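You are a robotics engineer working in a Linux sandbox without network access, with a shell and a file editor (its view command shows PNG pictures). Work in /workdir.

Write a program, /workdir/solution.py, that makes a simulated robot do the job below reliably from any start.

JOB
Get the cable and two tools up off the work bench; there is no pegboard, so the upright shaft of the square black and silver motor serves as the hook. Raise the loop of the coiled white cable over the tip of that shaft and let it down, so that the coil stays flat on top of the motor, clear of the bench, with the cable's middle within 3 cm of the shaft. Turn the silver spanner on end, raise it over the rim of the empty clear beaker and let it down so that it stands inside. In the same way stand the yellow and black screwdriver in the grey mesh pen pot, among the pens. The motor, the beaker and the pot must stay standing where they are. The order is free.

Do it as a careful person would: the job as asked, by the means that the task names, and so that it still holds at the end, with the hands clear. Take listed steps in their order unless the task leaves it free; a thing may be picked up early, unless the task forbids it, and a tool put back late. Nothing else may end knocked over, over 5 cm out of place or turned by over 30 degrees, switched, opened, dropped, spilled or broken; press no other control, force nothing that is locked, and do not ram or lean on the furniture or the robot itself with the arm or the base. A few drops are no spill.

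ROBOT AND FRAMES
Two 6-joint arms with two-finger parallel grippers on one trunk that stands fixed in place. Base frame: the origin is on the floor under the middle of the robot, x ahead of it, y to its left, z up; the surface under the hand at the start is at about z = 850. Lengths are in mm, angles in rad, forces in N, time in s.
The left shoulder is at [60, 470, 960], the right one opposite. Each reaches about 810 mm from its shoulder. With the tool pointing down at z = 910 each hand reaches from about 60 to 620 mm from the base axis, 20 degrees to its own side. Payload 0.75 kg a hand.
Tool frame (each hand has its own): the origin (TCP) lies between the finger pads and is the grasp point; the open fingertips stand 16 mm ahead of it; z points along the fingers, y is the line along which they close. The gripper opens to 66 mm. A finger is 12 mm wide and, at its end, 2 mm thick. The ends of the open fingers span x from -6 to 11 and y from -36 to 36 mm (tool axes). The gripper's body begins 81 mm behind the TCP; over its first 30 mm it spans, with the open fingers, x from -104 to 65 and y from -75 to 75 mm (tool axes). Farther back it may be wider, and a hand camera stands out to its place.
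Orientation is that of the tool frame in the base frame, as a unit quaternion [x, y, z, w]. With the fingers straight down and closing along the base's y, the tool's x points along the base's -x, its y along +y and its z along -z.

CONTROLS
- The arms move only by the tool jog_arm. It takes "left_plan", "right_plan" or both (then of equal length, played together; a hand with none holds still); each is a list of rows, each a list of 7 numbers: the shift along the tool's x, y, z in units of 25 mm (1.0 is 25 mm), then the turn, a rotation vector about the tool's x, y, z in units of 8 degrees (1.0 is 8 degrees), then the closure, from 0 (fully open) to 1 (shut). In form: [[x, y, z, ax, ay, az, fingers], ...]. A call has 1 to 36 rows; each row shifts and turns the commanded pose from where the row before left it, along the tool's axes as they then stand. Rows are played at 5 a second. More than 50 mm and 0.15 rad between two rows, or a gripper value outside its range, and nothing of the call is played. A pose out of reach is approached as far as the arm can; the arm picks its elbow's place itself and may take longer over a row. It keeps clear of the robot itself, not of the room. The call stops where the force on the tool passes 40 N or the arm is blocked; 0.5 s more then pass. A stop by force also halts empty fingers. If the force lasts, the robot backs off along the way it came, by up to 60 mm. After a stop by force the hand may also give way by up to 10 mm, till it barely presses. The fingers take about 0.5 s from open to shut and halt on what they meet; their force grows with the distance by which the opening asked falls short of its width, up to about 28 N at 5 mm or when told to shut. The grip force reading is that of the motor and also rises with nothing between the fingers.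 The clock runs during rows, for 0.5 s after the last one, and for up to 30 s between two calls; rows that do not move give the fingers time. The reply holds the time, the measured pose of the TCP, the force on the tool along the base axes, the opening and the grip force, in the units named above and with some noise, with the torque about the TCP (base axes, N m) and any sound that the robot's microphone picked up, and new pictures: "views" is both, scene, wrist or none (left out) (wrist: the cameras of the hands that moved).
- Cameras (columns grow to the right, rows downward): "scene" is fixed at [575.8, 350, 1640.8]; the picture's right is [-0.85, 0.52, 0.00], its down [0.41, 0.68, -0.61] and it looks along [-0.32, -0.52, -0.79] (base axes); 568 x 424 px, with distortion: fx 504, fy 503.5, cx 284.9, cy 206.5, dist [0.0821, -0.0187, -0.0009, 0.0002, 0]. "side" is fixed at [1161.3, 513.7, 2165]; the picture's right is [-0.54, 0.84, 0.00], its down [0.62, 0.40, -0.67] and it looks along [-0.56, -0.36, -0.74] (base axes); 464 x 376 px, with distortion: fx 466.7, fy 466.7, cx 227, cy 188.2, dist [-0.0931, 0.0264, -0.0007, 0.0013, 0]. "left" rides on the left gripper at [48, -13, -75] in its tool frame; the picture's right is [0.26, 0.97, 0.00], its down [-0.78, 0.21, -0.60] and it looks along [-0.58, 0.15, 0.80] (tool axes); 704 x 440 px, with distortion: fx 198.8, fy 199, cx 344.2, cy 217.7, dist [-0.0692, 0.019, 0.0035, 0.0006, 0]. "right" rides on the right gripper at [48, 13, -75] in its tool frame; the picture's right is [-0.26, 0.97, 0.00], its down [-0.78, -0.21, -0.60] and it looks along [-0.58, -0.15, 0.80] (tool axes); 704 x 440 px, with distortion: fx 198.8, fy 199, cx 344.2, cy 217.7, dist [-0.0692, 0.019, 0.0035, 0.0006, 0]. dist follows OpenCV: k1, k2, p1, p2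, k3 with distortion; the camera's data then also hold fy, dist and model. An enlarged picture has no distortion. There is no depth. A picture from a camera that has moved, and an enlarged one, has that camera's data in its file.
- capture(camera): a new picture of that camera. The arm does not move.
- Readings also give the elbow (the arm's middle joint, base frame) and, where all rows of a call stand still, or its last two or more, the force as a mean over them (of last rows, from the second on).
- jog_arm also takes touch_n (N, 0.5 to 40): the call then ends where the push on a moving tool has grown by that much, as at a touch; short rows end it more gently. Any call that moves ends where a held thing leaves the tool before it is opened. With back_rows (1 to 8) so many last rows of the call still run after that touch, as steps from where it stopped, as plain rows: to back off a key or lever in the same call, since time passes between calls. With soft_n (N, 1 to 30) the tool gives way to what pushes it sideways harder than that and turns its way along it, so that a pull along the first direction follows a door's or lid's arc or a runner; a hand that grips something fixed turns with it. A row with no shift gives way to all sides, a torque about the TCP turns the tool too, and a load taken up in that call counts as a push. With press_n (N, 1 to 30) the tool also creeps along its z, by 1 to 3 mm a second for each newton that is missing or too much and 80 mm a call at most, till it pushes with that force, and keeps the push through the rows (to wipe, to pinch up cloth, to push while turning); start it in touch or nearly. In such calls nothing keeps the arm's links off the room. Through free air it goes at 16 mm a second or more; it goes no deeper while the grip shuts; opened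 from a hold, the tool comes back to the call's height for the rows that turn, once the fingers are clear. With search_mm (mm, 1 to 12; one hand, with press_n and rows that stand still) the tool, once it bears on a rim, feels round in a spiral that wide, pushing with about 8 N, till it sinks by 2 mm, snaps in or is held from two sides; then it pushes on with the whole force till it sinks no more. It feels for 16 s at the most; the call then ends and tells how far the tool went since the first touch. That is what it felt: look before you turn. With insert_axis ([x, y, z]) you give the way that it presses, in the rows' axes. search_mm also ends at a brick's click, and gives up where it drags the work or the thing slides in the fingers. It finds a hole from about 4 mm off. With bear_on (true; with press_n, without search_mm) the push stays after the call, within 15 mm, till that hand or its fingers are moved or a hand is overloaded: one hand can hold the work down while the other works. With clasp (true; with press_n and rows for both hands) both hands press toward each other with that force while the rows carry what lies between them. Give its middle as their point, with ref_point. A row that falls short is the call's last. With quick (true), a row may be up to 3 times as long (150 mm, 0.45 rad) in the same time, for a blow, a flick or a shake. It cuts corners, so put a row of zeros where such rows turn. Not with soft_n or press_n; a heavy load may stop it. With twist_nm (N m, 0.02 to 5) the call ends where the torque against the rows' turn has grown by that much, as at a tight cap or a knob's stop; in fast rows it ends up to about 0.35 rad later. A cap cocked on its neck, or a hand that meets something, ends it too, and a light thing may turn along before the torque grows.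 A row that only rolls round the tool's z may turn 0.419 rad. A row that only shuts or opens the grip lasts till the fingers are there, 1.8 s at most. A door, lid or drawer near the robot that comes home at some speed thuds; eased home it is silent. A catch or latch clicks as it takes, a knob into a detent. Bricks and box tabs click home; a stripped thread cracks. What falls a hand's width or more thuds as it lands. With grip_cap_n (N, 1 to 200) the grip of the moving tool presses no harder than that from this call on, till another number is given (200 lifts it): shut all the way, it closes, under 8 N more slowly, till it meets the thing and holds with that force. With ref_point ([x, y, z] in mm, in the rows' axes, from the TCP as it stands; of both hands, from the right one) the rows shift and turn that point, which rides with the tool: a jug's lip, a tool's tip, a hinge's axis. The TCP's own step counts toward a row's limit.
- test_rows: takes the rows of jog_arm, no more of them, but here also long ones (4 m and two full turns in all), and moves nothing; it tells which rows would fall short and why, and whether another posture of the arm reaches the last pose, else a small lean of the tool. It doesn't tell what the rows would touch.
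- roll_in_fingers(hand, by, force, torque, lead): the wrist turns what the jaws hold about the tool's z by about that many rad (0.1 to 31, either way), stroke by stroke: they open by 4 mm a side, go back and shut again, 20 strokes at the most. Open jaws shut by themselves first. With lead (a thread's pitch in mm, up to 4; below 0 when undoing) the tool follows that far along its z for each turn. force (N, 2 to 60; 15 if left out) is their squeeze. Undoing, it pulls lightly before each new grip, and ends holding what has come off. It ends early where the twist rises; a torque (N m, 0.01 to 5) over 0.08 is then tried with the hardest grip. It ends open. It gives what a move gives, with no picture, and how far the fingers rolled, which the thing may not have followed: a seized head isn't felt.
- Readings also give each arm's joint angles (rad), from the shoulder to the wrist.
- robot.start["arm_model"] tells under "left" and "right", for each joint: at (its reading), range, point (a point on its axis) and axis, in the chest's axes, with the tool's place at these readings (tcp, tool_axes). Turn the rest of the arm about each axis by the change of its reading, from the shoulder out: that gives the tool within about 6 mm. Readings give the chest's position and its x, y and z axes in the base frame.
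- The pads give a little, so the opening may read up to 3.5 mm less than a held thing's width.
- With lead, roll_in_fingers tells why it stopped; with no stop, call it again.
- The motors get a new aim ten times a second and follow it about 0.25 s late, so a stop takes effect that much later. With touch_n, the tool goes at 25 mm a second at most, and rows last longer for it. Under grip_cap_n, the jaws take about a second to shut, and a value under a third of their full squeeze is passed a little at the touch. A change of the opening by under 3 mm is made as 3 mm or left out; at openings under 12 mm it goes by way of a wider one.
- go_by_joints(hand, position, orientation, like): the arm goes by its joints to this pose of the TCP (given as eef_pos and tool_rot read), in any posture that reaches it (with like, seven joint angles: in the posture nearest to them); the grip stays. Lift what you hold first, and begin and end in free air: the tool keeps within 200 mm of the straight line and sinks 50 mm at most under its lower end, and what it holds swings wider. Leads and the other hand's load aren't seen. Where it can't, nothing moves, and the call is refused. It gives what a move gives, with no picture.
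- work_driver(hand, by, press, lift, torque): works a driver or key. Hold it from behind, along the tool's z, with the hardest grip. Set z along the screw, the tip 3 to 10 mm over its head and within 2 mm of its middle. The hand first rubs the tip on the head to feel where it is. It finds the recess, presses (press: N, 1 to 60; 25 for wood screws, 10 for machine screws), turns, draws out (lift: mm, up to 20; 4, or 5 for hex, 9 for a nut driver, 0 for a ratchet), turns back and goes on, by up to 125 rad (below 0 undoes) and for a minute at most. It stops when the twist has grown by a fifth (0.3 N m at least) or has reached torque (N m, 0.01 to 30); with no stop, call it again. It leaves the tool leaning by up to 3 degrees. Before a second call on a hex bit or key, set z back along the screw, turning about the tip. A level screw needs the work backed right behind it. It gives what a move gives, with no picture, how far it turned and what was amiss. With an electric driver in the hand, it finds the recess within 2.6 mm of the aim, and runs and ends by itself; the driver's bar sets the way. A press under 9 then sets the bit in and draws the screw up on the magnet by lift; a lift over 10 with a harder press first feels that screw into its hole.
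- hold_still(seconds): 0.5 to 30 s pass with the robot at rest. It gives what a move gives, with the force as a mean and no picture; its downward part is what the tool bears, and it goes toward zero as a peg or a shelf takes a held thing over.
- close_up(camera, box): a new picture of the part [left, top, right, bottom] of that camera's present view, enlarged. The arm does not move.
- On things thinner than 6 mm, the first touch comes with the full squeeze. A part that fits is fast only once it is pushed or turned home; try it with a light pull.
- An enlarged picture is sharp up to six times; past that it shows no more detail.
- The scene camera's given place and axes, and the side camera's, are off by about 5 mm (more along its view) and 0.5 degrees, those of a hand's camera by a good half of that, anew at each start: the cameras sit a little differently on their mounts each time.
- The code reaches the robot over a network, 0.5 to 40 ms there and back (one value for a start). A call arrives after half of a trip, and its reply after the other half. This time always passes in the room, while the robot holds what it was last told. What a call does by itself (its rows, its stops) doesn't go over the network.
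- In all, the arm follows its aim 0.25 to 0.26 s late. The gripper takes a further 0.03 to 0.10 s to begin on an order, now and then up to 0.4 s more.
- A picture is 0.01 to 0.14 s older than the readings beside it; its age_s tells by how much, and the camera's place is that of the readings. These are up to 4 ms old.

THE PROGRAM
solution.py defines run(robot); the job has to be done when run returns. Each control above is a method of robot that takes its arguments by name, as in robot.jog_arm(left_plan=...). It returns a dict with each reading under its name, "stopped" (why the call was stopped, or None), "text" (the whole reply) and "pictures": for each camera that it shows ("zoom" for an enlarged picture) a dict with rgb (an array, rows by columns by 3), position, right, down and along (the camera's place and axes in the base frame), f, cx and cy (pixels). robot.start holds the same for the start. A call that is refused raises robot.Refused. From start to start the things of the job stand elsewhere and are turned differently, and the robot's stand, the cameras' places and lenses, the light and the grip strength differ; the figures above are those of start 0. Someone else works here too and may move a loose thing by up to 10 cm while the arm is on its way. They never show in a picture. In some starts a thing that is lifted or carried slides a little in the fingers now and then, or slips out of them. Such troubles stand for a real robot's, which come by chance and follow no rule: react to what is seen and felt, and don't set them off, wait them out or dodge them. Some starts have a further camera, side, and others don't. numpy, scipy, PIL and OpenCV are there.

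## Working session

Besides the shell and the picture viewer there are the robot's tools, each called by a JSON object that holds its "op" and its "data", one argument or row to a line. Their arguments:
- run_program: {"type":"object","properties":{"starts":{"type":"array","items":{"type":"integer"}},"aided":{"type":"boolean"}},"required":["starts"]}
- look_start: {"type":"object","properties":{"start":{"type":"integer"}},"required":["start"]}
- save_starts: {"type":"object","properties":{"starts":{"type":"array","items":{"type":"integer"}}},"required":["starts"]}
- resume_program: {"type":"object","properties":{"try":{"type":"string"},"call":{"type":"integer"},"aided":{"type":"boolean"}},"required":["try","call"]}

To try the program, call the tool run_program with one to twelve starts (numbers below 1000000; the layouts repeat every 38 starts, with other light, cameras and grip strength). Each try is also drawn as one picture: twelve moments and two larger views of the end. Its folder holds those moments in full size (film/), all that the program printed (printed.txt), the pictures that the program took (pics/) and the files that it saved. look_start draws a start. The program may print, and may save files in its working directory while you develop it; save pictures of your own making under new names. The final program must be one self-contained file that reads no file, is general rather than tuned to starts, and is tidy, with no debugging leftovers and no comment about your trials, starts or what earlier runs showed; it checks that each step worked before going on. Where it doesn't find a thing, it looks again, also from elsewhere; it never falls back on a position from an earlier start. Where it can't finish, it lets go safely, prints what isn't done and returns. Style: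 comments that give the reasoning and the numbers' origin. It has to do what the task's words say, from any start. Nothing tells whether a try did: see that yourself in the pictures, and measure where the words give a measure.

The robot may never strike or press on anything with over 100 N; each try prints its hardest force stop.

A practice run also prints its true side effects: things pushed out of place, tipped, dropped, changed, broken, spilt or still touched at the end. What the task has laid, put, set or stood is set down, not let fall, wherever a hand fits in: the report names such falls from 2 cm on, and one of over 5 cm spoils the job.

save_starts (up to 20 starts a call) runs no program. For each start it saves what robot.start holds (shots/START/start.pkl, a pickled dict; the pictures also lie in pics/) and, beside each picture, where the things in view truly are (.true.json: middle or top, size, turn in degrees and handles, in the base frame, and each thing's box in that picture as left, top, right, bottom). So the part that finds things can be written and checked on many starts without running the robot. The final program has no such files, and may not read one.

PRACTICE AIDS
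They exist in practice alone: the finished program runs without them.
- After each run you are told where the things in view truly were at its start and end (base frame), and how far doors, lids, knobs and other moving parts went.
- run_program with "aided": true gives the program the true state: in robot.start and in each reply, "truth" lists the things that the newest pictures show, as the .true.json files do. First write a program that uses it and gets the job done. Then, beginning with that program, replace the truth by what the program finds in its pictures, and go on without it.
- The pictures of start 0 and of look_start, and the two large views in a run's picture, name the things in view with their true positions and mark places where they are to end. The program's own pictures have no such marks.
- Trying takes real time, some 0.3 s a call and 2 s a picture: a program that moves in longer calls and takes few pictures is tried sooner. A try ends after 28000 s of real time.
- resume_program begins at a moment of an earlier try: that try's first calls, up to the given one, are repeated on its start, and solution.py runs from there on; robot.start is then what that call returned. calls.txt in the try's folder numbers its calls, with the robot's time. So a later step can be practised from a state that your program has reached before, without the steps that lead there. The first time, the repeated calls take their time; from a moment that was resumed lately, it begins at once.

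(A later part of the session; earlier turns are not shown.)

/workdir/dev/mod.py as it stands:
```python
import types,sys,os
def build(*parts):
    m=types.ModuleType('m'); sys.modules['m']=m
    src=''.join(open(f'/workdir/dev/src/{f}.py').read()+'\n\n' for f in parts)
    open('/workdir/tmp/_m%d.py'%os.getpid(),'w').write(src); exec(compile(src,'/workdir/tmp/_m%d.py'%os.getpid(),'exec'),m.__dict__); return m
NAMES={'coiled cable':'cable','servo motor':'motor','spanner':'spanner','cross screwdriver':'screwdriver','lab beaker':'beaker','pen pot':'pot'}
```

{"op": "run_program", "data": {
  "starts": [114,132,135,141,145,150,122,151,138,146],
  "aided": true
}}

```text
start 114: the program ran to its end; ended at 276 s after 159 calls; force stops 0; side effects: none; picture: runs/025_start114/film.png
truly, at the start (base frame, mm): coiled cable middle [397.0, -96.0, 857.0], turned -90.0 degrees; servo motor middle [537.0, -62.0, 897.0], turned 23.0 degrees; spanner middle [282.0, -282.0, 854.0], turned -150.0 degrees; cross screwdriver middle [297.0, 136.0, 865.0], turned 135.0 degrees; pen pot top [440.0, 101.0, 854.0], turned -90.0 degrees; ballpoint pen middle [416.0, 87.0, 924.0], turned -90.0 degrees; ballpoint pen middle [440.0, 129.0, 924.0], turned -90.0 degrees; ballpoint pen middle [464.0, 87.0, 924.0], turned -90.0 degrees; turntable switch middle [522.0, -230.0, 905.0], turned to -25.0 degrees (shut -25.0, open 25.0); pen pot middle [440.0, 101.0, 899.0], turned -90.0 degrees; lab beaker middle [520.0, -164.0, 897.0], turned 47.0 degrees; speed dial middle [528.0, -380.0, 910.0], turned to -50.0 degrees (shut -50.0, open 50.0); hex key middle [360.0, -469.0, 853.0], turned -90.0 degrees; wooden ball middle [552.0, 130.0, 879.0], turned -90.0 degrees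; reset button middle [630.0, -115.0, 899.0], slid to -0.0 (shut 0.0, open 4.0); blue ball middle [552.0, 206.0, 882.0], turned -90.0 degrees
truly, at the end (base frame, mm): coiled cable middle [543.0, -74.0, 927.0], turned -58.0 degrees; servo motor middle [537.0, -62.0, 897.0], turned 23.0 degrees; spanner middle [536.0, -174.0, 929.0], turned 147.0 degrees; beaker top [521.0, -163.0, 854.0], turned 47.0 degrees; cross screwdriver middle [448.0, 87.0, 944.0], turned 134.0 degrees; pen pot top [440.0, 101.0, 854.0], turned -90.0 degrees; hex key middle [360.0, -469.0, 853.0], turned -90.0 degrees; ballpoint pen middle [444.0, 128.0, 924.0], turned -89.0 degrees; ballpoint pen middle [418.0, 85.0, 924.0], turned -90.0 degrees; ballpoint pen middle [459.0, 114.0, 921.0], turned -95.0 degrees; jar lid middle [290.0, 630.0, 949.0], turned -90.0 degrees; pen pot middle [440.0, 101.0, 899.0], turned -90.0 degrees; turntable switch middle [522.0, -230.0, 905.0], turned to -25.0 degrees (shut -25.0, open 25.0); speed dial middle [528.0, -380.0, 910.0], turned to -50.0 degrees (shut -50.0, open 50.0); bead jar middle [290.0, 630.0, 901.0], turned -90.0 degrees; lab beaker middle [520.0, -164.0, 897.0], turned 47.0 degrees
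truly, parts that move: turntable switch turns from -25 (shut) to 25 (open) degrees: -25 at the start, -25 to -25 on the way, -25 at the end; speed dial turns from -50 (shut) to 50 (open) degrees: -50 at the start, -50 to -50 on the way, -50 at the end; reset button slides from 0 (shut) to 4 (open) mm: -0 at the start, -0 to -0 on the way, -0 at the end; roll timer switch turns from -25 (shut) to 25 (open) degrees: -25 at the start, -25 to -25 on the way, -25 at the end; turntable platter turns from 0 (shut) to 360 (open) degrees: 0 at the start, 0 to 0 on the way, 0 at the end; touch meter switch turns from -25 (shut) to 25 (open) degrees: 25 at the start, 25 to 25 on the way, 25 at the end; bench scale tare button slides from 0 (shut) to 2 (open) mm: -0 at the start, -0 to -0 on the way, -0 at the end; grey bench drawer slides from 0 (shut) to 330 (open) mm: 0 at the start, 0 to 0 on the way, 0 at the end
Setback: the cable is no longer under the hand.
The cable is in its place at the motor.
The spanner is in its place at the beaker.
The screwdriver is in its place at the pot.

start 132: the program ran to its end; ended at 239 s after 129 calls; force stops 0; side effects: none; picture: runs/025_start132/film.png
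truly, at the start (base frame, mm): coiled cable middle [350.0, 14.0, 857.0], turned -90.0 degrees; servo motor middle [429.0, -143.0, 897.0], turned 40.0 degrees; spanner middle [317.0, -205.0, 854.0], turned 91.0 degrees; beaker top [430.0, -329.0, 854.0], turned -138.0 degrees; cross screwdriver middle [332.0, 172.0, 865.0], turned 172.0 degrees; ballpoint pen middle [416.0, 43.0, 924.0], turned -90.0 degrees; ballpoint pen middle [440.0, 85.0, 924.0], turned -90.0 degrees; ballpoint pen middle [464.0, 43.0, 924.0], turned -90.0 degrees; pen pot middle [440.0, 57.0, 899.0], turned -90.0 degrees; lab beaker middle [431.0, -328.0, 897.0], turned -138.0 degrees; turntable switch middle [522.0, -180.0, 905.0], turned to -25.0 degrees (shut -25.0, open 25.0); wooden ball middle [552.0, 86.0, 879.0], turned -90.0 degrees; blue ball middle [552.0, 162.0, 882.0], turned -90.0 degrees; speed dial middle [528.0, -330.0, 910.0], turned to -50.0 degrees (shut -50.0, open 50.0); red ball middle [552.0, 238.0, 884.0], turned -90.0 degrees; ball tray middle [590.0, 162.0, 863.0], turned -90.0 degrees
truly, at the end (base frame, mm): coiled cable middle [433.0, -150.0, 927.0], turned -93.0 degrees; servo motor middle [429.0, -143.0, 897.0], turned 40.0 degrees; spanner middle [446.0, -340.0, 929.0], turned 155.0 degrees; beaker top [430.0, -329.0, 854.0], turned -138.0 degrees; cross screwdriver middle [437.0, 40.0, 943.0], turned 74.0 degrees; pen pot top [440.0, 57.0, 854.0], turned -90.0 degrees; lab beaker middle [432.0, -328.0, 897.0], turned -138.0 degrees; ballpoint pen middle [440.0, 85.0, 924.0], turned -90.0 degrees; ballpoint pen middle [416.0, 43.0, 924.0], turned -90.0 degrees; hex key middle [360.0, -513.0, 853.0], turned -90.0 degrees; speed dial middle [528.0, -330.0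, 910.0], turned to -50.0 degrees (shut -50.0, open 50.0); turntable switch middle [522.0, -180.0, 905.0], turned to -25.0 degrees (shut -25.0, open 25.0); pen pot middle [440.0, 57.0, 899.0], turned -90.0 degrees; ballpoint pen middle [464.0, 43.0, 924.0], turned -91.0 degrees; bench scale tare button middle [514.0, 445.0, 869.0], slid to -0.0 (shut 0.0, open 2.0); red ball middle [552.0, 238.0, 884.0], turned -90.0 degrees
truly, parts that move: turntable switch turns from -25 (shut) to 25 (open) degrees: -25 at the start, -25 to -25 on the way, -25 at the end; speed dial turns from -50 (shut) to 50 (open) degrees: -50 at the start, -50 to -50 on the way, -50 at the end; touch meter switch turns from -25 (shut) to 25 (open) degrees: 25 at the start, 25 to 25 on the way, 25 at the end; reset button slides from 0 (shut) to 4 (open) mm: -0 at the start, -0 to -0 on the way, -0 at the end; bench scale tare button slides from 0 (shut) to 2 (open) mm: -0 at the start, -0 to -0 on the way, -0 at the end; roll timer switch turns from -25 (shut) to 25 (open) degrees: -25 at the start, -25 to -25 on the way, -25 at the end; grey bench drawer slides from 0 (shut) to 330 (open) mm: 0 at the start, 0 to 0 on the way, 0 at the end; turntable platter turns from 0 (shut) to 360 (open) degrees: 0 at the start, 0 to 0 on the way, 0 at the end
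The cable is in its place at the motor.
The spanner is in its place at the beaker.
The screwdriver is in its place at the pot.

start 135: the program ran to its end; ended at 256 s after 135 calls; force stops 0; side effects: none; picture: runs/025_start135/film.png
truly, at the start (base frame, mm): coiled cable middle [262.0, -55.0, 857.0], turned -90.0 degrees; servo motor middle [379.0, -215.0, 897.0], turned 44.0 degrees; spanner middle [377.0, -284.0, 854.0], turned -180.0 degrees; beaker top [461.0, -469.0, 854.0], turned 59.0 degrees; cross screwdriver middle [409.0, 151.0, 865.0], turned 86.0 degrees; pen pot top [431.0, -20.0, 854.0], turned 67.0 degrees; chequered calibration board middle [420.0, 580.0, 913.0], turned -90.0 degrees; jar lid middle [290.0, 580.0, 949.0], turned -90.0 degrees; slotted board foot middle [420.0, 580.0, 865.0], turned -90.0 degrees; bead jar middle [290.0, 580.0, 901.0], turned -90.0 degrees; bench scale middle [600.0, 400.0, 859.0], turned -90.0 degrees; sponge middle [285.0, 710.0, 866.0]; marker beacon middle [600.0, 650.0, 883.0], turned -90.0 degrees; turntable switch middle [522.0, -280.0, 905.0], turned to -25.0 degrees (shut -25.0, open 25.0); scrap tin middle [460.0, 750.0, 878.0], turned -90.0 degrees; lab beaker middle [460.0, -471.0, 897.0], turned 59.0 degrees
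truly, at the end (base frame, mm): coiled cable middle [374.0, -204.0, 927.0], turned 136.0 degrees; servo motor middle [379.0, -215.0, 897.0], turned 44.0 degrees; spanner middle [473.0, -454.0, 930.0], turned 43.0 degrees; beaker top [461.0, -469.0, 854.0], turned 60.0 degrees; cross screwdriver middle [428.0, -1.0, 941.0], turned -62.0 degrees; pen pot top [431.0, -20.0, 854.0], turned 67.0 degrees; ballpoint pen middle [418.0, -45.0, 924.0], turned 67.0 degrees; lab beaker middle [460.0, -471.0, 897.0], turned 60.0 degrees; turntable switch middle [522.0, -280.0, 905.0], turned to -25.0 degrees (shut -25.0, open 25.0); ballpoint pen middle [412.0, -13.0, 920.0], turned 123.0 degrees; bench scale tare button middle [514.0, 345.0, 869.0], slid to -0.0 (shut 0.0, open 2.0); speed dial middle [528.0, -430.0, 910.0], turned to -50.0 degrees (shut -50.0, open 50.0); pen pot middle [431.0, -20.0, 899.0], turned 67.0 degrees; ballpoint pen middle [458.0, -16.0, 924.0], turned 68.0 degrees
truly, parts that move: turntable switch turns from -25 (shut) to 25 (open) degrees: -25 at the start, -25 to -25 on the way, -25 at the end; speed dial turns from -50 (shut) to 50 (open) degrees: -50 at the start, -50 to -50 on the way, -50 at the end; bench scale tare button slides from 0 (shut) to 2 (open) mm: -0 at the start, -0 to -0 on the way, -0 at the end; roll timer switch turns from -25 (shut) to 25 (open) degrees: -25 at the start, -25 to -25 on the way, -25 at the end; reset button slides from 0 (shut) to 4 (open) mm: -0 at the start, -0 to -0 on the way, -0 at the end; touch meter switch turns from -25 (shut) to 25 (open) degrees: 25 at the start, 25 to 25 on the way, 25 at the end; zero button slides from 0 (shut) to 4 (open) mm: -0 at the start, -0 to -0 on the way, -0 at the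 end; turntable platter turns from 0 (shut) to 360 (open) degrees: 0 at the start, 0 to 0 on the way, 0 at the end
The cable is in its place at the motor.
The spanner is in its place at the beaker.
The screwdriver is in its place at the pot.

start 141: the program ran to its end; ended at 251 s after 136 calls; force stops 0; side effects: none; picture: runs/025_start141/film.png
truly, at the start (base frame, mm): coiled cable middle [316.0, 29.0, 857.0], turned -90.0 degrees; servo motor middle [558.0, -24.0, 897.0], turned -9.0 degrees; spanner middle [424.0, -209.0, 854.0], turned 96.0 degrees; beaker top [499.0, -316.0, 854.0], turned -85.0 degrees; cross screwdriver middle [395.0, 150.0, 865.0], turned -98.0 degrees; pen pot top [510.0, 170.0, 854.0], turned -37.0 degrees; ballpoint pen middle [487.0, 187.0, 924.0], turned -37.0 degrees; ballpoint pen middle [507.0, 142.0, 924.0], turned -36.0 degrees; lab beaker middle [499.0, -314.0, 897.0], turned -85.0 degrees; turntable switch middle [572.0, -180.0, 905.0], turned to -25.0 degrees (shut -25.0, open 25.0); pen pot middle [510.0, 170.0, 899.0], turned -37.0 degrees; ballpoint pen middle [536.0, 181.0, 924.0], turned -37.0 degrees; speed dial middle [578.0, -330.0, 910.0], turned to -50.0 degrees (shut -50.0, open 50.0); hex key middle [439.0, -450.0, 853.0], turned -90.0 degrees; wooden ball middle [631.0, 149.0, 879.0], turned -90.0 degrees; reset button middle [680.0, -65.0, 899.0], slid to -0.0 (shut 0.0, open 4.0)
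truly, at the end (base frame, mm): coiled cable middle [558.0, -36.0, 927.0], turned -90.0 degrees; servo motor middle [558.0, -24.0, 897.0], turned -9.0 degrees; spanner middle [513.0, -328.0, 930.0], turned -37.0 degrees; beaker top [498.0, -315.0, 854.0], turned -85.0 degrees; cross screwdriver middle [520.0, 180.0, 944.0], turned -130.0 degrees; pen pot top [510.0, 170.0, 854.0], turned -37.0 degrees; ballpoint pen middle [488.0, 187.0, 924.0], turned -36.0 degrees; lab beaker middle [498.0, -313.0, 897.0], turned -85.0 degrees; hex key middle [439.0, -450.0, 853.0], turned -90.0 degrees; ballpoint pen middle [509.0, 142.0, 924.0], turned -36.0 degrees; ballpoint pen middle [535.0, 179.0, 923.0], turned -41.0 degrees; pen pot middle [510.0, 170.0, 899.0], turned -37.0 degrees
truly, parts that move: turntable switch turns from -25 (shut) to 25 (open) degrees: -25 at the start, -25 to -25 on the way, -25 at the end; speed dial turns from -50 (shut) to 50 (open) degrees: -50 at the start, -50 to -50 on the way, -50 at the end; reset button slides from 0 (shut) to 4 (open) mm: -0 at the start, -0 to -0 on the way, -0 at the end; roll timer switch turns from -25 (shut) to 25 (open) degrees: -25 at the start, -25 to -25 on the way, -25 at the end; grey bench drawer slides from 0 (shut) to 330 (open) mm: 0 at the start, 0 to 0 on the way, 0 at the end; turntable platter turns from 0 (shut) to 360 (open) degrees: 0 at the start, 0 to 0 on the way, 0 at the end; touch meter switch turns from -25 (shut) to 25 (open) degrees: 25 at the start, 25 to 25 on the way, 25 at the end; zero button slides from 0 (shut) to 4 (open) mm: -0 at the start, -0 to -0 on the way, -0 at the end
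The cable is in its place at the motor.
The spanner is in its place at the beaker.
The screwdriver is in its place at the pot.

start 145: the program ran to its end; ended at 308 s after 166 calls; force stops 0; side effects: none; picture: runs/025_start145/film.png
truly, at the start (base frame, mm): coiled cable middle [468.0, -77.0, 857.0], turned -90.0 degrees; servo motor middle [571.0, -23.0, 897.0], turned 131.0 degrees; spanner middle [376.0, -242.0, 854.0], turned 69.0 degrees; beaker top [504.0, -290.0, 854.0], turned 34.0 degrees; cross screwdriver middle [364.0, 247.0, 865.0], turned 136.0 degrees; pen pot top [370.0, 99.0, 854.0], turned 70.0 degrees; ballpoint pen middle [352.0, 121.0, 924.0], turned 69.0 degrees; ballpoint pen middle [360.0, 73.0, 924.0], turned 70.0 degrees; ballpoint pen middle [398.0, 104.0, 924.0], turned 70.0 degrees; pen pot middle [370.0, 99.0, 899.0], turned 70.0 degrees; lab beaker middle [503.0, -291.0, 897.0], turned 34.0 degrees; turntable switch middle [572.0, -230.0, 905.0], turned to -25.0 degrees (shut -25.0, open 25.0); wooden ball middle [565.0, 99.0, 879.0], turned -90.0 degrees; blue ball middle [565.0, 175.0, 882.0], turned -90.0 degrees; speed dial middle [578.0, -380.0, 910.0], turned to -50.0 degrees (shut -50.0, open 50.0); red ball middle [565.0, 251.0, 884.0], turned -90.0 degrees
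truly, at the end (base frame, mm): coiled cable middle [574.0, -35.0, 927.0], turned -75.0 degrees; servo motor middle [571.0, -23.0, 897.0], turned 131.0 degrees; spanner middle [517.0, -304.0, 929.0], turned 137.0 degrees; cross screwdriver middle [383.0, 106.0, 944.0], turned -147.0 degrees; pen pot top [370.0, 99.0, 854.0], turned 70.0 degrees; ballpoint pen middle [351.0, 120.0, 924.0], turned 69.0 degrees; ballpoint pen middle [360.0, 73.0, 924.0], turned 70.0 degrees; ballpoint pen middle [372.0, 78.0, 921.0], turned 73.0 degrees; pen pot middle [370.0, 99.0, 899.0], turned 70.0 degrees; hex key middle [373.0, -500.0, 853.0], turned -90.0 degrees; lab beaker middle [503.0, -291.0, 897.0], turned 34.0 degrees; jar lid middle [340.0, 630.0, 949.0], turned -90.0 degrees; bead jar middle [340.0, 630.0, 901.0], turned -90.0 degrees; turntable switch middle [572.0, -230.0, 905.0], turned to -25.0 degrees (shut -25.0, open 25.0)
truly, parts that move: turntable switch turns from -25 (shut) to 25 (open) degrees: -25 at the start, -25 to -25 on the way, -25 at the end; speed dial turns from -50 (shut) to 50 (open) degrees: -50 at the start, -50 to -50 on the way, -50 at the end; reset button slides from 0 (shut) to 4 (open) mm: -0 at the start, -0 to -0 on the way, -0 at the end; roll timer switch turns from -25 (shut) to 25 (open) degrees: -25 at the start, -25 to -25 on the way, -25 at the end; turntable platter turns from 0 (shut) to 360 (open) degrees: 0 at the start, 0 to 0 on the way, 0 at the end; touch meter switch turns from -25 (shut) to 25 (open) degrees: 25 at the start, 25 to 25 on the way, 25 at the end; zero button slides from 0 (shut) to 4 (open) mm: -0 at the start, -0 to -0 on the way, -0 at the end; bench scale tare button slides from 0 (shut) to 2 (open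) mm: -0 at the start, -0 to -0 on the way, -0 at the end
Setback: the hand cannot bring the cable to its place as it holds it.
The cable is in its place at the motor.
The spanner is in its place at the beaker.
The screwdriver is in its place at the pot.

start 150: the program ran to its end; ended at 226 s after 124 calls; force stops 0; side effects: none; picture: runs/025_start150/film.png
truly, at the start (base frame, mm): coiled cable middle [256.0, -76.0, 857.0], turned -90.0 degrees; servo motor middle [384.0, -52.0, 897.0], turned -23.0 degrees; spanner middle [296.0, -283.0, 854.0], turned 68.0 degrees; beaker top [410.0, -244.0, 854.0], turned -48.0 degrees; cross screwdriver middle [277.0, 242.0, 865.0], turned 124.0 degrees; pen pot top [381.0, 79.0, 854.0], turned -81.0 degrees; ballpoint pen middle [359.0, 61.0, 924.0], turned -81.0 degrees; ballpoint pen middle [377.0, 107.0, 924.0], turned -81.0 degrees; ballpoint pen middle [407.0, 68.0, 924.0], turned -82.0 degrees; pen pot middle [381.0, 79.0, 899.0], turned -81.0 degrees; lab beaker middle [409.0, -243.0, 897.0], turned -48.0 degrees; turntable switch middle [522.0, -230.0, 905.0], turned to -25.0 degrees (shut -25.0, open 25.0); speed dial middle [528.0, -380.0, 910.0], turned to -50.0 degrees (shut -50.0, open 50.0); wooden ball middle [513.0, 99.0, 879.0], turned -90.0 degrees; blue ball middle [513.0, 175.0, 882.0], turned -90.0 degrees; red ball middle [513.0, 251.0, 884.0], turned -90.0 degrees
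truly, at the end (base frame, mm): coiled cable middle [388.0, -65.0, 927.0], turned -74.0 degrees; servo motor middle [385.0, -51.0, 897.0], turned -23.0 degrees; spanner middle [426.0, -253.0, 929.0], turned 149.0 degrees; beaker top [410.0, -244.0, 854.0], turned -48.0 degrees; cross screwdriver middle [375.0, 62.0, 943.0], turned 69.0 degrees; pen pot top [381.0, 79.0, 854.0], turned -81.0 degrees; lab beaker middle [408.0, -243.0, 897.0], turned -48.0 degrees; ballpoint pen middle [378.0, 107.0, 924.0], turned -81.0 degrees; ballpoint pen middle [358.0, 64.0, 924.0], turned -81.0 degrees; hex key middle [321.0, -500.0, 853.0], turned -90.0 degrees; ballpoint pen middle [407.0, 69.0, 924.0], turned -82.0 degrees; pen pot middle [381.0, 79.0, 899.0], turned -81.0 degrees; jar lid middle [290.0, 630.0, 949.0], turned -90.0 degrees; turntable switch middle [522.0, -230.0, 905.0], turned to -25.0 degrees (shut -25.0, open 25.0); red ball middle [513.0, 251.0, 884.0], turned -90.0 degrees; speed dial middle [528.0, -380.0, 910.0], turned to -50.0 degrees (shut -50.0, open 50.0)
truly, parts that move: turntable switch turns from -25 (shut) to 25 (open) degrees: -25 at the start, -25 to -25 on the way, -25 at the end; speed dial turns from -50 (shut) to 50 (open) degrees: -50 at the start, -50 to -50 on the way, -50 at the end; reset button slides from 0 (shut) to 4 (open) mm: -0 at the start, -0 to -0 on the way, -0 at the end; touch meter switch turns from -25 (shut) to 25 (open) degrees: 25 at the start, 25 to 25 on the way, 25 at the end; turntable platter turns from 0 (shut) to 360 (open) degrees: 0 at the start, 0 to 0 on the way, 0 at the end; roll timer switch turns from -25 (shut) to 25 (open) degrees: -25 at the start, -25 to -25 on the way, -25 at the end; grey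 bench drawer slides from 0 (shut) to 330 (open) mm: 0 at the start, 0 to 0 on the way, 0 at the end; zero button slides from 0 (shut) to 4 (open) mm: -0 at the start, -0 to -0 on the way, -0 at the end
The cable is in its place at the motor.
The spanner is in its place at the beaker.
The screwdriver is in its place at the pot.

start 122: the program ran to its end; ended at 236 s after 126 calls; force stops 0; side effects: none; picture: runs/025_start122/film.png
truly, at the start (base frame, mm): coiled cable middle [261.0, 73.0, 857.0], turned -90.0 degrees; servo motor middle [417.0, 35.0, 897.0], turned -58.0 degrees; spanner middle [398.0, -97.0, 854.0], turned 5.0 degrees; beaker top [410.0, -226.0, 854.0], turned -159.0 degrees; cross screwdriver middle [330.0, 226.0, 865.0], turned -90.0 degrees; pen pot top [421.0, 206.0, 854.0], turned 52.0 degrees; ballpoint pen middle [404.0, 184.0, 924.0], turned 52.0 degrees; ballpoint pen middle [411.0, 232.0, 924.0], turned 51.0 degrees; ballpoint pen middle [449.0, 202.0, 924.0], turned 52.0 degrees; lab beaker middle [412.0, -225.0, 897.0], turned -159.0 degrees; pen pot middle [421.0, 206.0, 899.0], turned 52.0 degrees; turntable switch middle [522.0, -130.0, 905.0], turned to -25.0 degrees (shut -25.0, open 25.0); speed dial middle [528.0, -280.0, 910.0], turned to -50.0 degrees (shut -50.0, open 50.0); wooden ball middle [552.0, 165.0, 879.0], turned -90.0 degrees; blue ball middle [552.0, 241.0, 882.0], turned -90.0 degrees; red ball middle [552.0, 317.0, 884.0], turned -90.0 degrees
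truly, at the end (base frame, mm): coiled cable middle [408.0, 28.0, 927.0], turned -132.0 degrees; servo motor middle [417.0, 35.0, 897.0], turned -58.0 degrees; spanner middle [422.0, -212.0, 929.0], turned -130.0 degrees; cross screwdriver middle [425.0, 189.0, 942.0], turned 104.0 degrees; pen pot top [421.0, 207.0, 854.0], turned 52.0 degrees; ballpoint pen middle [411.0, 233.0, 924.0], turned 51.0 degrees; ballpoint pen middle [403.0, 185.0, 924.0], turned 52.0 degrees; lab beaker middle [411.0, -226.0, 897.0], turned -159.0 degrees; ballpoint pen middle [449.0, 203.0, 924.0], turned 52.0 degrees; pen pot middle [421.0, 207.0, 899.0], turned 52.0 degrees; hex key middle [360.0, -434.0, 853.0], turned -90.0 degrees; speed dial middle [528.0, -280.0, 910.0], turned to -50.0 degrees (shut -50.0, open 50.0); touch meter switch middle [533.0, -422.0, 910.0], turned to 25.0 degrees (shut -25.0, open 25.0); turntable switch middle [522.0, -130.0, 905.0], turned to -25.0 degrees (shut -25.0, open 25.0); red ball middle [552.0, 317.0, 884.0], turned -90.0 degrees; blue ball middle [552.0, 241.0, 882.0], turned -90.0 degrees
truly, parts that move: turntable switch turns from -25 (shut) to 25 (open) degrees: -25 at the start, -25 to -25 on the way, -25 at the end; speed dial turns from -50 (shut) to 50 (open) degrees: -50 at the start, -50 to -50 on the way, -50 at the end; reset button slides from 0 (shut) to 4 (open) mm: -0 at the start, -0 to -0 on the way, -0 at the end; roll timer switch turns from -25 (shut) to 25 (open) degrees: -25 at the start, -25 to -25 on the way, -25 at the end; touch meter switch turns from -25 (shut) to 25 (open) degrees: 25 at the start, 25 to 25 on the way, 25 at the end; grey bench drawer slides from 0 (shut) to 330 (open) mm: 0 at the start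, 0 to 0 on the way, 0 at the end; turntable platter turns from 0 (shut) to 360 (open) degrees: 0 at the start, 0 to 0 on the way, 0 at the end; zero button slides from 0 (shut) to 4 (open) mm: -0 at the start, -0 to -0 on the way, -0 at the end
The cable is in its place at the motor.
The spanner is in its place at the beaker.
The screwdriver is in its place at the pot.

start 151: the program ran to its end; ended at 235 s after 137 calls; force stops 0; side effects: none; picture: runs/025_start151/film.png
truly, at the start (base frame, mm): coiled cable middle [275.0, 3.0, 857.0], turned -90.0 degrees; servo motor middle [355.0, -61.0, 897.0], turned -9.0 degrees; spanner middle [311.0, -213.0, 854.0], turned 170.0 degrees; beaker top [417.0, -374.0, 854.0], turned 1.0 degrees; cross screwdriver middle [311.0, 209.0, 865.0], turned 159.0 degrees; pen pot top [452.0, 67.0, 854.0], turned 142.0 degrees; ballpoint pen middle [426.0, 57.0, 924.0], turned 141.0 degrees; ballpoint pen middle [456.0, 95.0, 924.0], turned 142.0 degrees; ballpoint pen middle [474.0, 49.0, 924.0], turned 142.0 degrees; lab beaker middle [415.0, -374.0, 897.0], turned 1.0 degrees; pen pot middle [452.0, 67.0, 899.0], turned 142.0 degrees; turntable switch middle [522.0, -230.0, 905.0], turned to -25.0 degrees (shut -25.0, open 25.0); speed dial middle [528.0, -380.0, 910.0], turned to -50.0 degrees (shut -50.0, open 50.0); hex key middle [394.0, -500.0, 853.0], turned -90.0 degrees; wooden ball middle [586.0, 99.0, 879.0], turned -90.0 degrees; touch meter switch middle [533.0, -522.0, 910.0], turned to 25.0 degrees (shut -25.0, open 25.0)
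truly, at the end (base frame, mm): coiled cable middle [354.0, -65.0, 927.0], turned -106.0 degrees; servo motor middle [355.0, -61.0, 897.0], turned -9.0 degrees; spanner middle [421.0, -392.0, 929.0], turned 104.0 degrees; beaker top [417.0, -374.0, 854.0], turned 1.0 degrees; cross screwdriver middle [433.0, 74.0, 943.0], turned -62.0 degrees; pen pot top [452.0, 67.0, 854.0], turned 142.0 degrees; lab beaker middle [416.0, -374.0, 897.0], turned 1.0 degrees; jar lid middle [290.0, 630.0, 949.0], turned -90.0 degrees; ballpoint pen middle [456.0, 95.0, 924.0], turned 142.0 degrees; hex key middle [394.0, -500.0, 853.0], turned -90.0 degrees; ballpoint pen middle [426.0, 57.0, 924.0], turned 141.0 degrees; turntable switch middle [522.0, -230.0, 905.0], turned to -25.0 degrees (shut -25.0, open 25.0); speed dial middle [528.0, -380.0, 910.0], turned to -50.0 degrees (shut -50.0, open 50.0); bead jar middle [290.0, 630.0, 901.0], turned -90.0 degrees; pen pot middle [452.0, 67.0, 899.0], turned 142.0 degrees; ballpoint pen middle [474.0, 49.0, 924.0], turned 142.0 degrees
truly, parts that move: turntable switch turns from -25 (shut) to 25 (open) degrees: -25 at the start, -25 to -25 on the way, -25 at the end; speed dial turns from -50 (shut) to 50 (open) degrees: -50 at the start, -50 to -50 on the way, -50 at the end; touch meter switch turns from -25 (shut) to 25 (open) degrees: 25 at the start, 25 to 25 on the way, 25 at the end; reset button slides from 0 (shut) to 4 (open) mm: -0 at the start, -0 to -0 on the way, -0 at the end; turntable platter turns from 0 (shut) to 360 (open) degrees: 0 at the start, 0 to 0 on the way, 0 at the end; roll timer switch turns from -25 (shut) to 25 (open) degrees: -25 at the start, -25 to -25 on the way, -25 at the end; grey bench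 drawer slides from 0 (shut) to 330 (open) mm: 0 at the start, 0 to 0 on the way, 0 at the end; bench scale tare button slides from 0 (shut) to 2 (open) mm: -0 at the start, -0 to -0 on the way, -0 at the end
The cable is in its place at the motor.
The spanner is in its place at the beaker.
The screwdriver is in its place at the pot.

start 138: the program ran to its end; ended at 815 s after 423 calls; force stops 0; side effects: none; picture: runs/025_start138/film.png
truly, at the start (base frame, mm): coiled cable middle [250.0, 32.0, 857.0], turned -90.0 degrees; servo motor middle [338.0, -103.0, 897.0], turned -137.0 degrees; spanner middle [306.0, -260.0, 854.0], turned 94.0 degrees; beaker top [410.0, -289.0, 854.0], turned 101.0 degrees; cross screwdriver middle [412.0, 196.0, 865.0], turned -91.0 degrees; ballpoint pen middle [358.0, 58.0, 924.0], turned 169.0 degrees; ballpoint pen middle [348.0, 11.0, 924.0], turned 168.0 degrees; ballpoint pen middle [395.0, 26.0, 924.0], turned 169.0 degrees; pen pot middle [367.0, 32.0, 899.0], turned 169.0 degrees; lab beaker middle [410.0, -291.0, 897.0], turned 101.0 degrees; wooden ball middle [552.0, 48.0, 879.0], turned -90.0 degrees; blue ball middle [552.0, 124.0, 882.0], turned -90.0 degrees; turntable switch middle [522.0, -230.0, 905.0], turned to -25.0 degrees (shut -25.0, open 25.0); red ball middle [552.0, 200.0, 884.0], turned -90.0 degrees; speed dial middle [528.0, -380.0, 910.0], turned to -50.0 degrees (shut -50.0, open 50.0); ball tray middle [590.0, 124.0, 863.0], turned -90.0 degrees
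truly, at the end (base frame, mm): coiled cable middle [350.0, -112.0, 927.0], turned -72.0 degrees; servo motor middle [338.0, -103.0, 897.0], turned -137.0 degrees; spanner middle [306.0, -260.0, 854.0], turned 94.0 degrees; beaker top [410.0, -289.0, 854.0], turned 101.0 degrees; cross screwdriver middle [370.0, 14.0, 943.0], turned 91.0 degrees; pen pot top [367.0, 32.0, 854.0], turned 169.0 degrees; lab beaker middle [410.0, -291.0, 897.0], turned 101.0 degrees; ballpoint pen middle [358.0, 59.0, 924.0], turned 169.0 degrees; ballpoint pen middle [348.0, 11.0, 924.0], turned 168.0 degrees; ballpoint pen middle [395.0, 27.0, 924.0], turned 169.0 degrees; pen pot middle [367.0, 32.0, 899.0], turned 169.0 degrees; turntable switch middle [522.0, -230.0, 905.0], turned to -25.0 degrees (shut -25.0, open 25.0); speed dial middle [528.0, -380.0, 910.0], turned to -50.0 degrees (shut -50.0, open 50.0); hex key middle [360.0, -551.0, 853.0], turned -90.0 degrees; bench scale tare button middle [514.0, 395.0, 869.0], slid to -0.0 (shut 0.0, open 2.0); red ball middle [552.0, 200.0, 884.0], turned -90.0 degrees
truly, parts that move: turntable switch turns from -25 (shut) to 25 (open) degrees: -25 at the start, -25 to -25 on the way, -25 at the end; speed dial turns from -50 (shut) to 50 (open) degrees: -50 at the start, -50 to -50 on the way, -50 at the end; reset button slides from 0 (shut) to 4 (open) mm: -0 at the start, -0 to -0 on the way, -0 at the end; grey bench drawer slides from 0 (shut) to 330 (open) mm: 0 at the start, 0 to 0 on the way, 0 at the end; roll timer switch turns from -25 (shut) to 25 (open) degrees: -25 at the start, -25 to -25 on the way, -25 at the end; bench scale tare button slides from 0 (shut) to 2 (open) mm: -0 at the start, -0 to -0 on the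 way, -0 at the end; touch meter switch turns from -25 (shut) to 25 (open) degrees: 25 at the start, 25 to 25 on the way, 25 at the end; zero button slides from 0 (shut) to 4 (open) mm: -0 at the start, -0 to -0 on the way, -0 at the end
Setback: the spanner is nowhere to be seen.
Setback: the spanner is nowhere to be seen.
Setback: the spanner is nowhere to be seen.
Setback: the spanner is nowhere to be seen.
Setback: the spanner is nowhere to be seen.
Setback: the spanner is nowhere to be seen.
Setback: the spanner is nowhere to be seen.
Setback: the spanner is nowhere to be seen.
Setback: the spanner is nowhere to be seen.
The cable is in its place at the motor.
Not done: the spanner is not in its place at the beaker.
The screwdriver is in its place at the pot.

start 146: the program ran to its end; ended at 238 s after 142 calls; force stops 0; side effects: none; picture: runs/025_start146/film.png
truly, at the start (base frame, mm): coiled cable middle [293.0, -15.0, 857.0], turned -90.0 degrees; servo motor middle [402.0, -121.0, 897.0], turned 36.0 degrees; spanner middle [307.0, -223.0, 854.0], turned 97.0 degrees; beaker top [398.0, -278.0, 854.0], turned -82.0 degrees; cross screwdriver middle [304.0, 196.0, 865.0], turned 176.0 degrees; pen pot top [417.0, 9.0, 854.0], turned 2.0 degrees; lab beaker middle [398.0, -276.0, 897.0], turned -82.0 degrees; ballpoint pen middle [389.0, 8.0, 924.0], turned 2.0 degrees; ballpoint pen middle [430.0, 34.0, 924.0], turned 2.0 degrees; ballpoint pen middle [432.0, -15.0, 924.0], turned 3.0 degrees; pen pot middle [417.0, 9.0, 899.0], turned 2.0 degrees; turntable switch middle [522.0, -230.0, 905.0], turned to -25.0 degrees (shut -25.0, open 25.0); speed dial middle [528.0, -380.0, 910.0], turned to -50.0 degrees (shut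 -50.0, open 50.0); wooden ball middle [512.0, 99.0, 879.0], turned -90.0 degrees; hex key middle [320.0, -500.0, 853.0], turned -90.0 degrees; blue ball middle [512.0, 175.0, 882.0], turned -90.0 degrees
truly, at the end (base frame, mm): coiled cable middle [405.0, -105.0, 927.0], turned 134.0 degrees; servo motor middle [401.0, -121.0, 897.0], turned 36.0 degrees; spanner middle [416.0, -285.0, 930.0], turned -21.0 degrees; cross screwdriver middle [403.0, 19.0, 944.0], turned -93.0 degrees; pen pot top [418.0, 4.0, 854.0], turned 4.0 degrees; lab beaker middle [398.0, -277.0, 897.0], turned -82.0 degrees; hex key middle [320.0, -500.0, 853.0], turned -90.0 degrees; jar lid middle [290.0, 630.0, 949.0], turned -90.0 degrees; red ball middle [512.0, 251.0, 884.0], turned -90.0 degrees; bead jar middle [290.0, 630.0, 901.0], turned -90.0 degrees; turntable switch middle [522.0, -230.0, 905.0], turned to -25.0 degrees (shut -25.0, open 25.0); speed dial middle [528.0, -380.0, 910.0], turned to -50.0 degrees (shut -50.0, open 50.0); ballpoint pen middle [390.0, 2.0, 924.0], turned 4.0 degrees; ballpoint pen middle [431.0, 29.0, 924.0], turned 3.0 degrees; bench scale tare button middle [514.0, 395.0, 869.0], slid to -0.0 (shut 0.0, open 2.0); blue ball middle [512.0, 175.0, 882.0], turned -90.0 degrees
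truly, parts that move: turntable switch turns from -25 (shut) to 25 (open) degrees: -25 at the start, -25 to -25 on the way, -25 at the end; speed dial turns from -50 (shut) to 50 (open) degrees: -50 at the start, -50 to -50 on the way, -50 at the end; touch meter switch turns from -25 (shut) to 25 (open) degrees: 25 at the start, 25 to 25 on the way, 25 at the end; turntable platter turns from 0 (shut) to 360 (open) degrees: 0 at the start, 0 to 0 on the way, 0 at the end; reset button slides from 0 (shut) to 4 (open) mm: -0 at the start, -0 to -0 on the way, -0 at the end; bench scale tare button slides from 0 (shut) to 2 (open) mm: -0 at the start, -0 to -0 on the way, -0 at the end; roll timer switch turns from -25 (shut) to 25 (open) degrees: -25 at the start, -25 to -25 on the way, -25 at the end; grey bench drawer slides from 0 (shut) to 330 (open) mm: 0 at the start, 0 to 0 on the way, 0 at the end
The cable is in its place at the motor.
The spanner is in its place at the beaker.
The screwdriver is in its place at the pot.
```

```bash
cd /workdir/dev; ls; wc -l src/*; python lg.py 025_start138 0 30 l | head -80
```

```text
aided.py
base0.py
bias.py
cases.py
dbg.py
downs.py
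ed.py
ev.py
evglob.py
exp1.py
exp2.py
fin.py
geo.py
grips.py
gw.py
hand.py
hit.py
hov.py
hov2.py
hov3.py
hov4.py
hv.py
inhand.py
ip.py
ip2.py
ip3.py
lg.py
logger.py
mk.sh
mod.py
only.sh
park.py
pens.py
plantest.py
pt.py
rel.py
rel2.py
rel3.py
rel4.py
rel5.py
roll.py
sfm.py
sg.py
sg2.py
sg3.py
spot.py
src
src_old1
src_v11
src_v15
src_v21
src_v9
st.py
sv.py
t1.py
t2.py
t3.py
t4.py
t5.py
t6.py
t7.py
t8.py
tc.py
td.py
tr.py
trace.py
tune.py
util.py
zv.py
  234 src/a_geom.py
  426 src/b_see.py
  143 src/c_arm.py
  326 src/d_plan.py
  523 src/e_job.py
 1652 total
0 start
     # locate motor scene False 0.89 1.00 <334 -104 850 az41 el0> motor  TRUE [ 338 -103  897] -137
     # locate motor side False 0.35 1.00 <344 -97 850 az43 el0> motor  TRUE [ 338 -103  897] -137
     # locate motor scene False 0.89 1.00 <333 -105 850 az41 el0> motor  TRUE [ 338 -103  897] -137
     # locate motor side False 0.36 1.00 <344 -96 850 az43 el0> motor  TRUE [ 338 -103  897] -137
     # locate cable scene False 0.70 1.00 <242 48 856 az-88 el0> cable  TRUE [250  32 857] -90
     # locate cable side False 0.68 1.00 <256 52 856 az-89 el0> cable  TRUE [250  32 857] -90
     # locate cable scene False 0.69 1.00 <242 49 856 az-89 el0> cable  TRUE [250  32 857] -90
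     # locate cable side False 0.68 1.00 <256 52 856 az-89 el0> cable  TRUE [250  32 857] -90
     # locate cable scene False 0.69 1.00 <243 48 856 az-90 el0> cable  TRUE [250  32 857] -90
     # locate cable side False 0.68 1.00 <256 52 856 az-90 el0> cable  TRUE [250  32 857] -90
     # locate pot scene False 0.70 1.00 <362 29 850 az105 el0> pot  TRUE [367  32 899] 169
     # locate pot side False 0.60 1.00 <371 36 850 az106 el0> pot  TRUE [367  32 899] 169
     # locate pot scene False 0.70 1.00 <362 30 850 az106 el0> pot  TRUE [367  32 899] 169
     # locate pot side False 0.60 1.00 <371 36 850 az107 el0> pot  TRUE [367  32 899] 169
     # locate pot scene False 0.70 1.00 <363 30 850 az107 el0> pot  TRUE [367  32 899] 169
     # locate pot side False 0.60 1.00 <371 35 850 az107 el0> pot  TRUE [367  32 899] 169
     # locate pot scene False 0.70 1.00 <362 30 850 az106 el0> pot  TRUE [367  32 899] 169
     # locate pot side False 0.60 1.00 <371 36 850 az107 el0> pot  TRUE [367  32 899] 169
     # locate screwdriver scene False 0.96 1.00 <410 194 865 az-89 el0> screwdriver  TRUE [412 196 865] -91
     # locate screwdriver side False 0.58 1.00 <415 206 865 az-89 el0> screwdriver  TRUE [412 196 865] -91
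     # locate screwdriver scene False 0.95 1.00 <410 194 865 az-89 el0> screwdriver  TRUE [412 196 865] -91
     # locate screwdriver side False 0.58 1.00 <416 206 865 az-90 el0> screwdriver  TRUE [412 196 865] -91
     # locate spanner scene False 0.59 1.00 <300 -267 854 az-87 el0> spanner  TRUE [ 306 -260  854] 94
     # locate spanner side False 0.33 1.00 <314 -262 854 az-88 el0> spanner  TRUE [ 306 -260  854] 94
     # locate beaker scene False 0.69 1.00 <405 -292 850 az0 el0> beaker  TRUE [ 410 -291  897] 101
     # locate beaker side False 0.40 1.00 <414 -283 850 az0 el0> beaker  TRUE [ 410 -291  897] 101
     # locate beaker scene False 0.69 1.00 <405 -292 850 az0 el0> beaker  TRUE [ 410 -291  897] 101
     # locate beaker side False 0.40 1.00 <414 -283 850 az0 el0> beaker  TRUE [ 410 -291  897] 101
1 t23 l 12  d238 c0.00 [ 191.8  298.7 1131.2] w 65.9 F [ 5.5 -9.5 10.4] 
2 t25 r 10  d127 c0.00 [ 190.2 -299.2 1128.9] w 65.9 F [6.6 7.3 8.5] 
3 capture scene
4 capture side
     # locate motor scene True 0.91 1.00 <334 -105 850 az41 el0> motor  TRUE [ 338 -103  897] -137
     # locate motor side True 0.32 1.00 <344 -101 850 az42 el0> motor  TRUE [ 338 -103  897] -137
     # locate motor scene False 0.91 1.00 <334 -105 850 az40 el0> motor  TRUE [ 338 -103  897] -137
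     # locate motor side False 0.32 1.00 <345 -101 850 az42 el0> motor  TRUE [ 338 -103  897] -137
     # locate motor scene False 0.91 1.00 <334 -105 850 az40 el0> motor  TRUE [ 338 -103  897] -137
     # locate motor side False 0.32 1.00 <345 -101 850 az42 el0> motor  TRUE [ 338 -103  897] -137
     # locate cable scene True 0.68 1.00 <244 50 856 az-90 el0> cable  TRUE [250  32 857] -90
     # locate cable side True 0.60 1.00 <256 52 856 az-89 el0> cable  TRUE [250  32 857] -90
     # locate cable scene False 0.69 1.00 <242 52 856 az-7 el0> cable  TRUE [250  32 857] -90
     # locate cable side False 0.42 1.00 <256 52 856 az-14 el0> cable  TRUE [250  32 857] -90
     # locate cable scene False 0.68 1.00 <244 49 856 az-90 el0> cable  TRUE [250  32 857] -90
     # locate cable side False 0.60 1.00 <256 53 856 az-89 el0> cable  TRUE [250  32 857] -90
     # locate cable scene False 0.68 1.00 <243 49 856 az-89 el0> cable  TRUE [250  32 857] -90
     # locate cable side False 0.60 1.00 <256 52 856 az-89 el0> cable  TRUE [250  32 857] -90
     # locate cable scene False 0.68 1.00 <243 49 856 az-89 el0> cable  TRUE [250  32 857] -90
     # locate cable side False 0.60 1.00 <256 52 856 az-89 el0> cable  TRUE [250  32 857] -90
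     # locate pot scene True 0.71 1.00 <363 30 850 az108 el0> pot  TRUE [367  32 899] 169
     # locate pot side True 0.60 1.00 <371 36 850 az108 el0> pot  TRUE [367  32 899] 169
     # locate pot scene False 0.71 1.00 <363 30 850 az108 el0> pot  TRUE [367  32 899] 169
     # locate pot side False 0.60 1.00 <370 36 850 az108 el0> pot  TRUE [367  32 899] 169
     # locate pot scene False 0.71 1.00 <363 30 850 az108 el0> pot  TRUE [367  32 899] 169
     # locate pot side False 0.60 1.00 <370 36 850 az108 el0> pot  TRUE [367  32 899] 169
     # locate pot scene False 0.71 1.00 <363 30 850 az108 el0> pot  TRUE [367  32 899] 169
     # locate pot side False 0.60 1.00 <371 36 850 az108 el0> pot  TRUE [367  32 899] 169
     # locate pot scene False 0.71 1.00 <363 30 850 az108 el0> pot  TRUE [367  32 899] 169
     # locate pot side False 0.60 1.00 <371 36 850 az108 el0> pot  TRUE [367  32 899] 169
     # locate screwdriver scene True 0.95 1.00 <410 194 865 az-89 el0> screwdriver  TRUE [412 196 865] -91
     # locate screwdriver side True 0.56 1.00 <416 205 865 az-90 el0> screwdriver  TRUE [412 196 865] -91
     # locate screwdriver scene False 0.95 1.00 <410 194 865 az-89 el0> screwdriver  TRUE [412 196 865] -91
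     # locate screwdriver side False 0.56 1.00 <416 205 865 az-90 el0> screwdriver  TRUE [412 196 865] -91
     # locate screwdriver scene False 0.95 1.00 <410 194 865 az-89 el0> screwdriver  TRUE [412 196 865] -91
     # locate screwdriver side False 0.56 1.00 <416 205 865 az-90 el0> screwdriver  TRUE [412 196 865] -91
     # locate spanner scene False 0.57 1.00 <300 -267 854 az-87 el0> spanner  TRUE [ 306 -260  854] 94
     # locate spanner side False 0.32 1.00 <314 -262 854 az-88 el0> spanner  TRUE [ 306 -260  854] 94
     # locate beaker scene True 0.70 1.00 <405 -292 850 az0 el0> beaker  TRUE [ 410 -291  897] 101
     # locate beaker side True 0.39 1.00 <414 -283 850 az0 el0> beaker  TRUE [ 410 -291  897] 101
     # locate beaker scene False 0.70 1.00 <405 -292 850 az0 el0> beaker  TRUE [ 410 -291  897] 101
     # locate beaker side False 0.39 1.00 <414 -283 850 az0 el0> beaker  TRUE [ 410 -291  897] 101
     # locate beaker scene False 0.70 1.00 <405 -292 850 az0 el0> beaker  TRUE [ 410 -291  897] 101
     # locate beaker side False 0.39 1.00 <414 -283 850 az0 el0> beaker  TRUE [ 410 -291  897] 101
5 close_up scene [131, 188, 345, 383]
6 close_up side [108, 127, 232, 234]
     # locate motor scene True 0.86 1.00 <335 -103 850 az42 el0> motor  TRUE [ 338 -103  897] -137
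     # locate motor side True 0.36 1.00 <344 -97 850 az42 el0> motor  TRUE [ 338 -103  897] -137
     # locate motor scene False 0.86 1.00 <335 -103 850 az44 el0> motor  TRUE [ 338 -103  897] -137
     # locate motor side False 0.36 1.00 <344 -98 850 az44 el0> motor  TRUE [ 338 -103  897] -137
     # locate motor scene False 0.86 1.00 <335 -103 850 az44 el0> motor  TRUE [ 338 -103  897] -137
```

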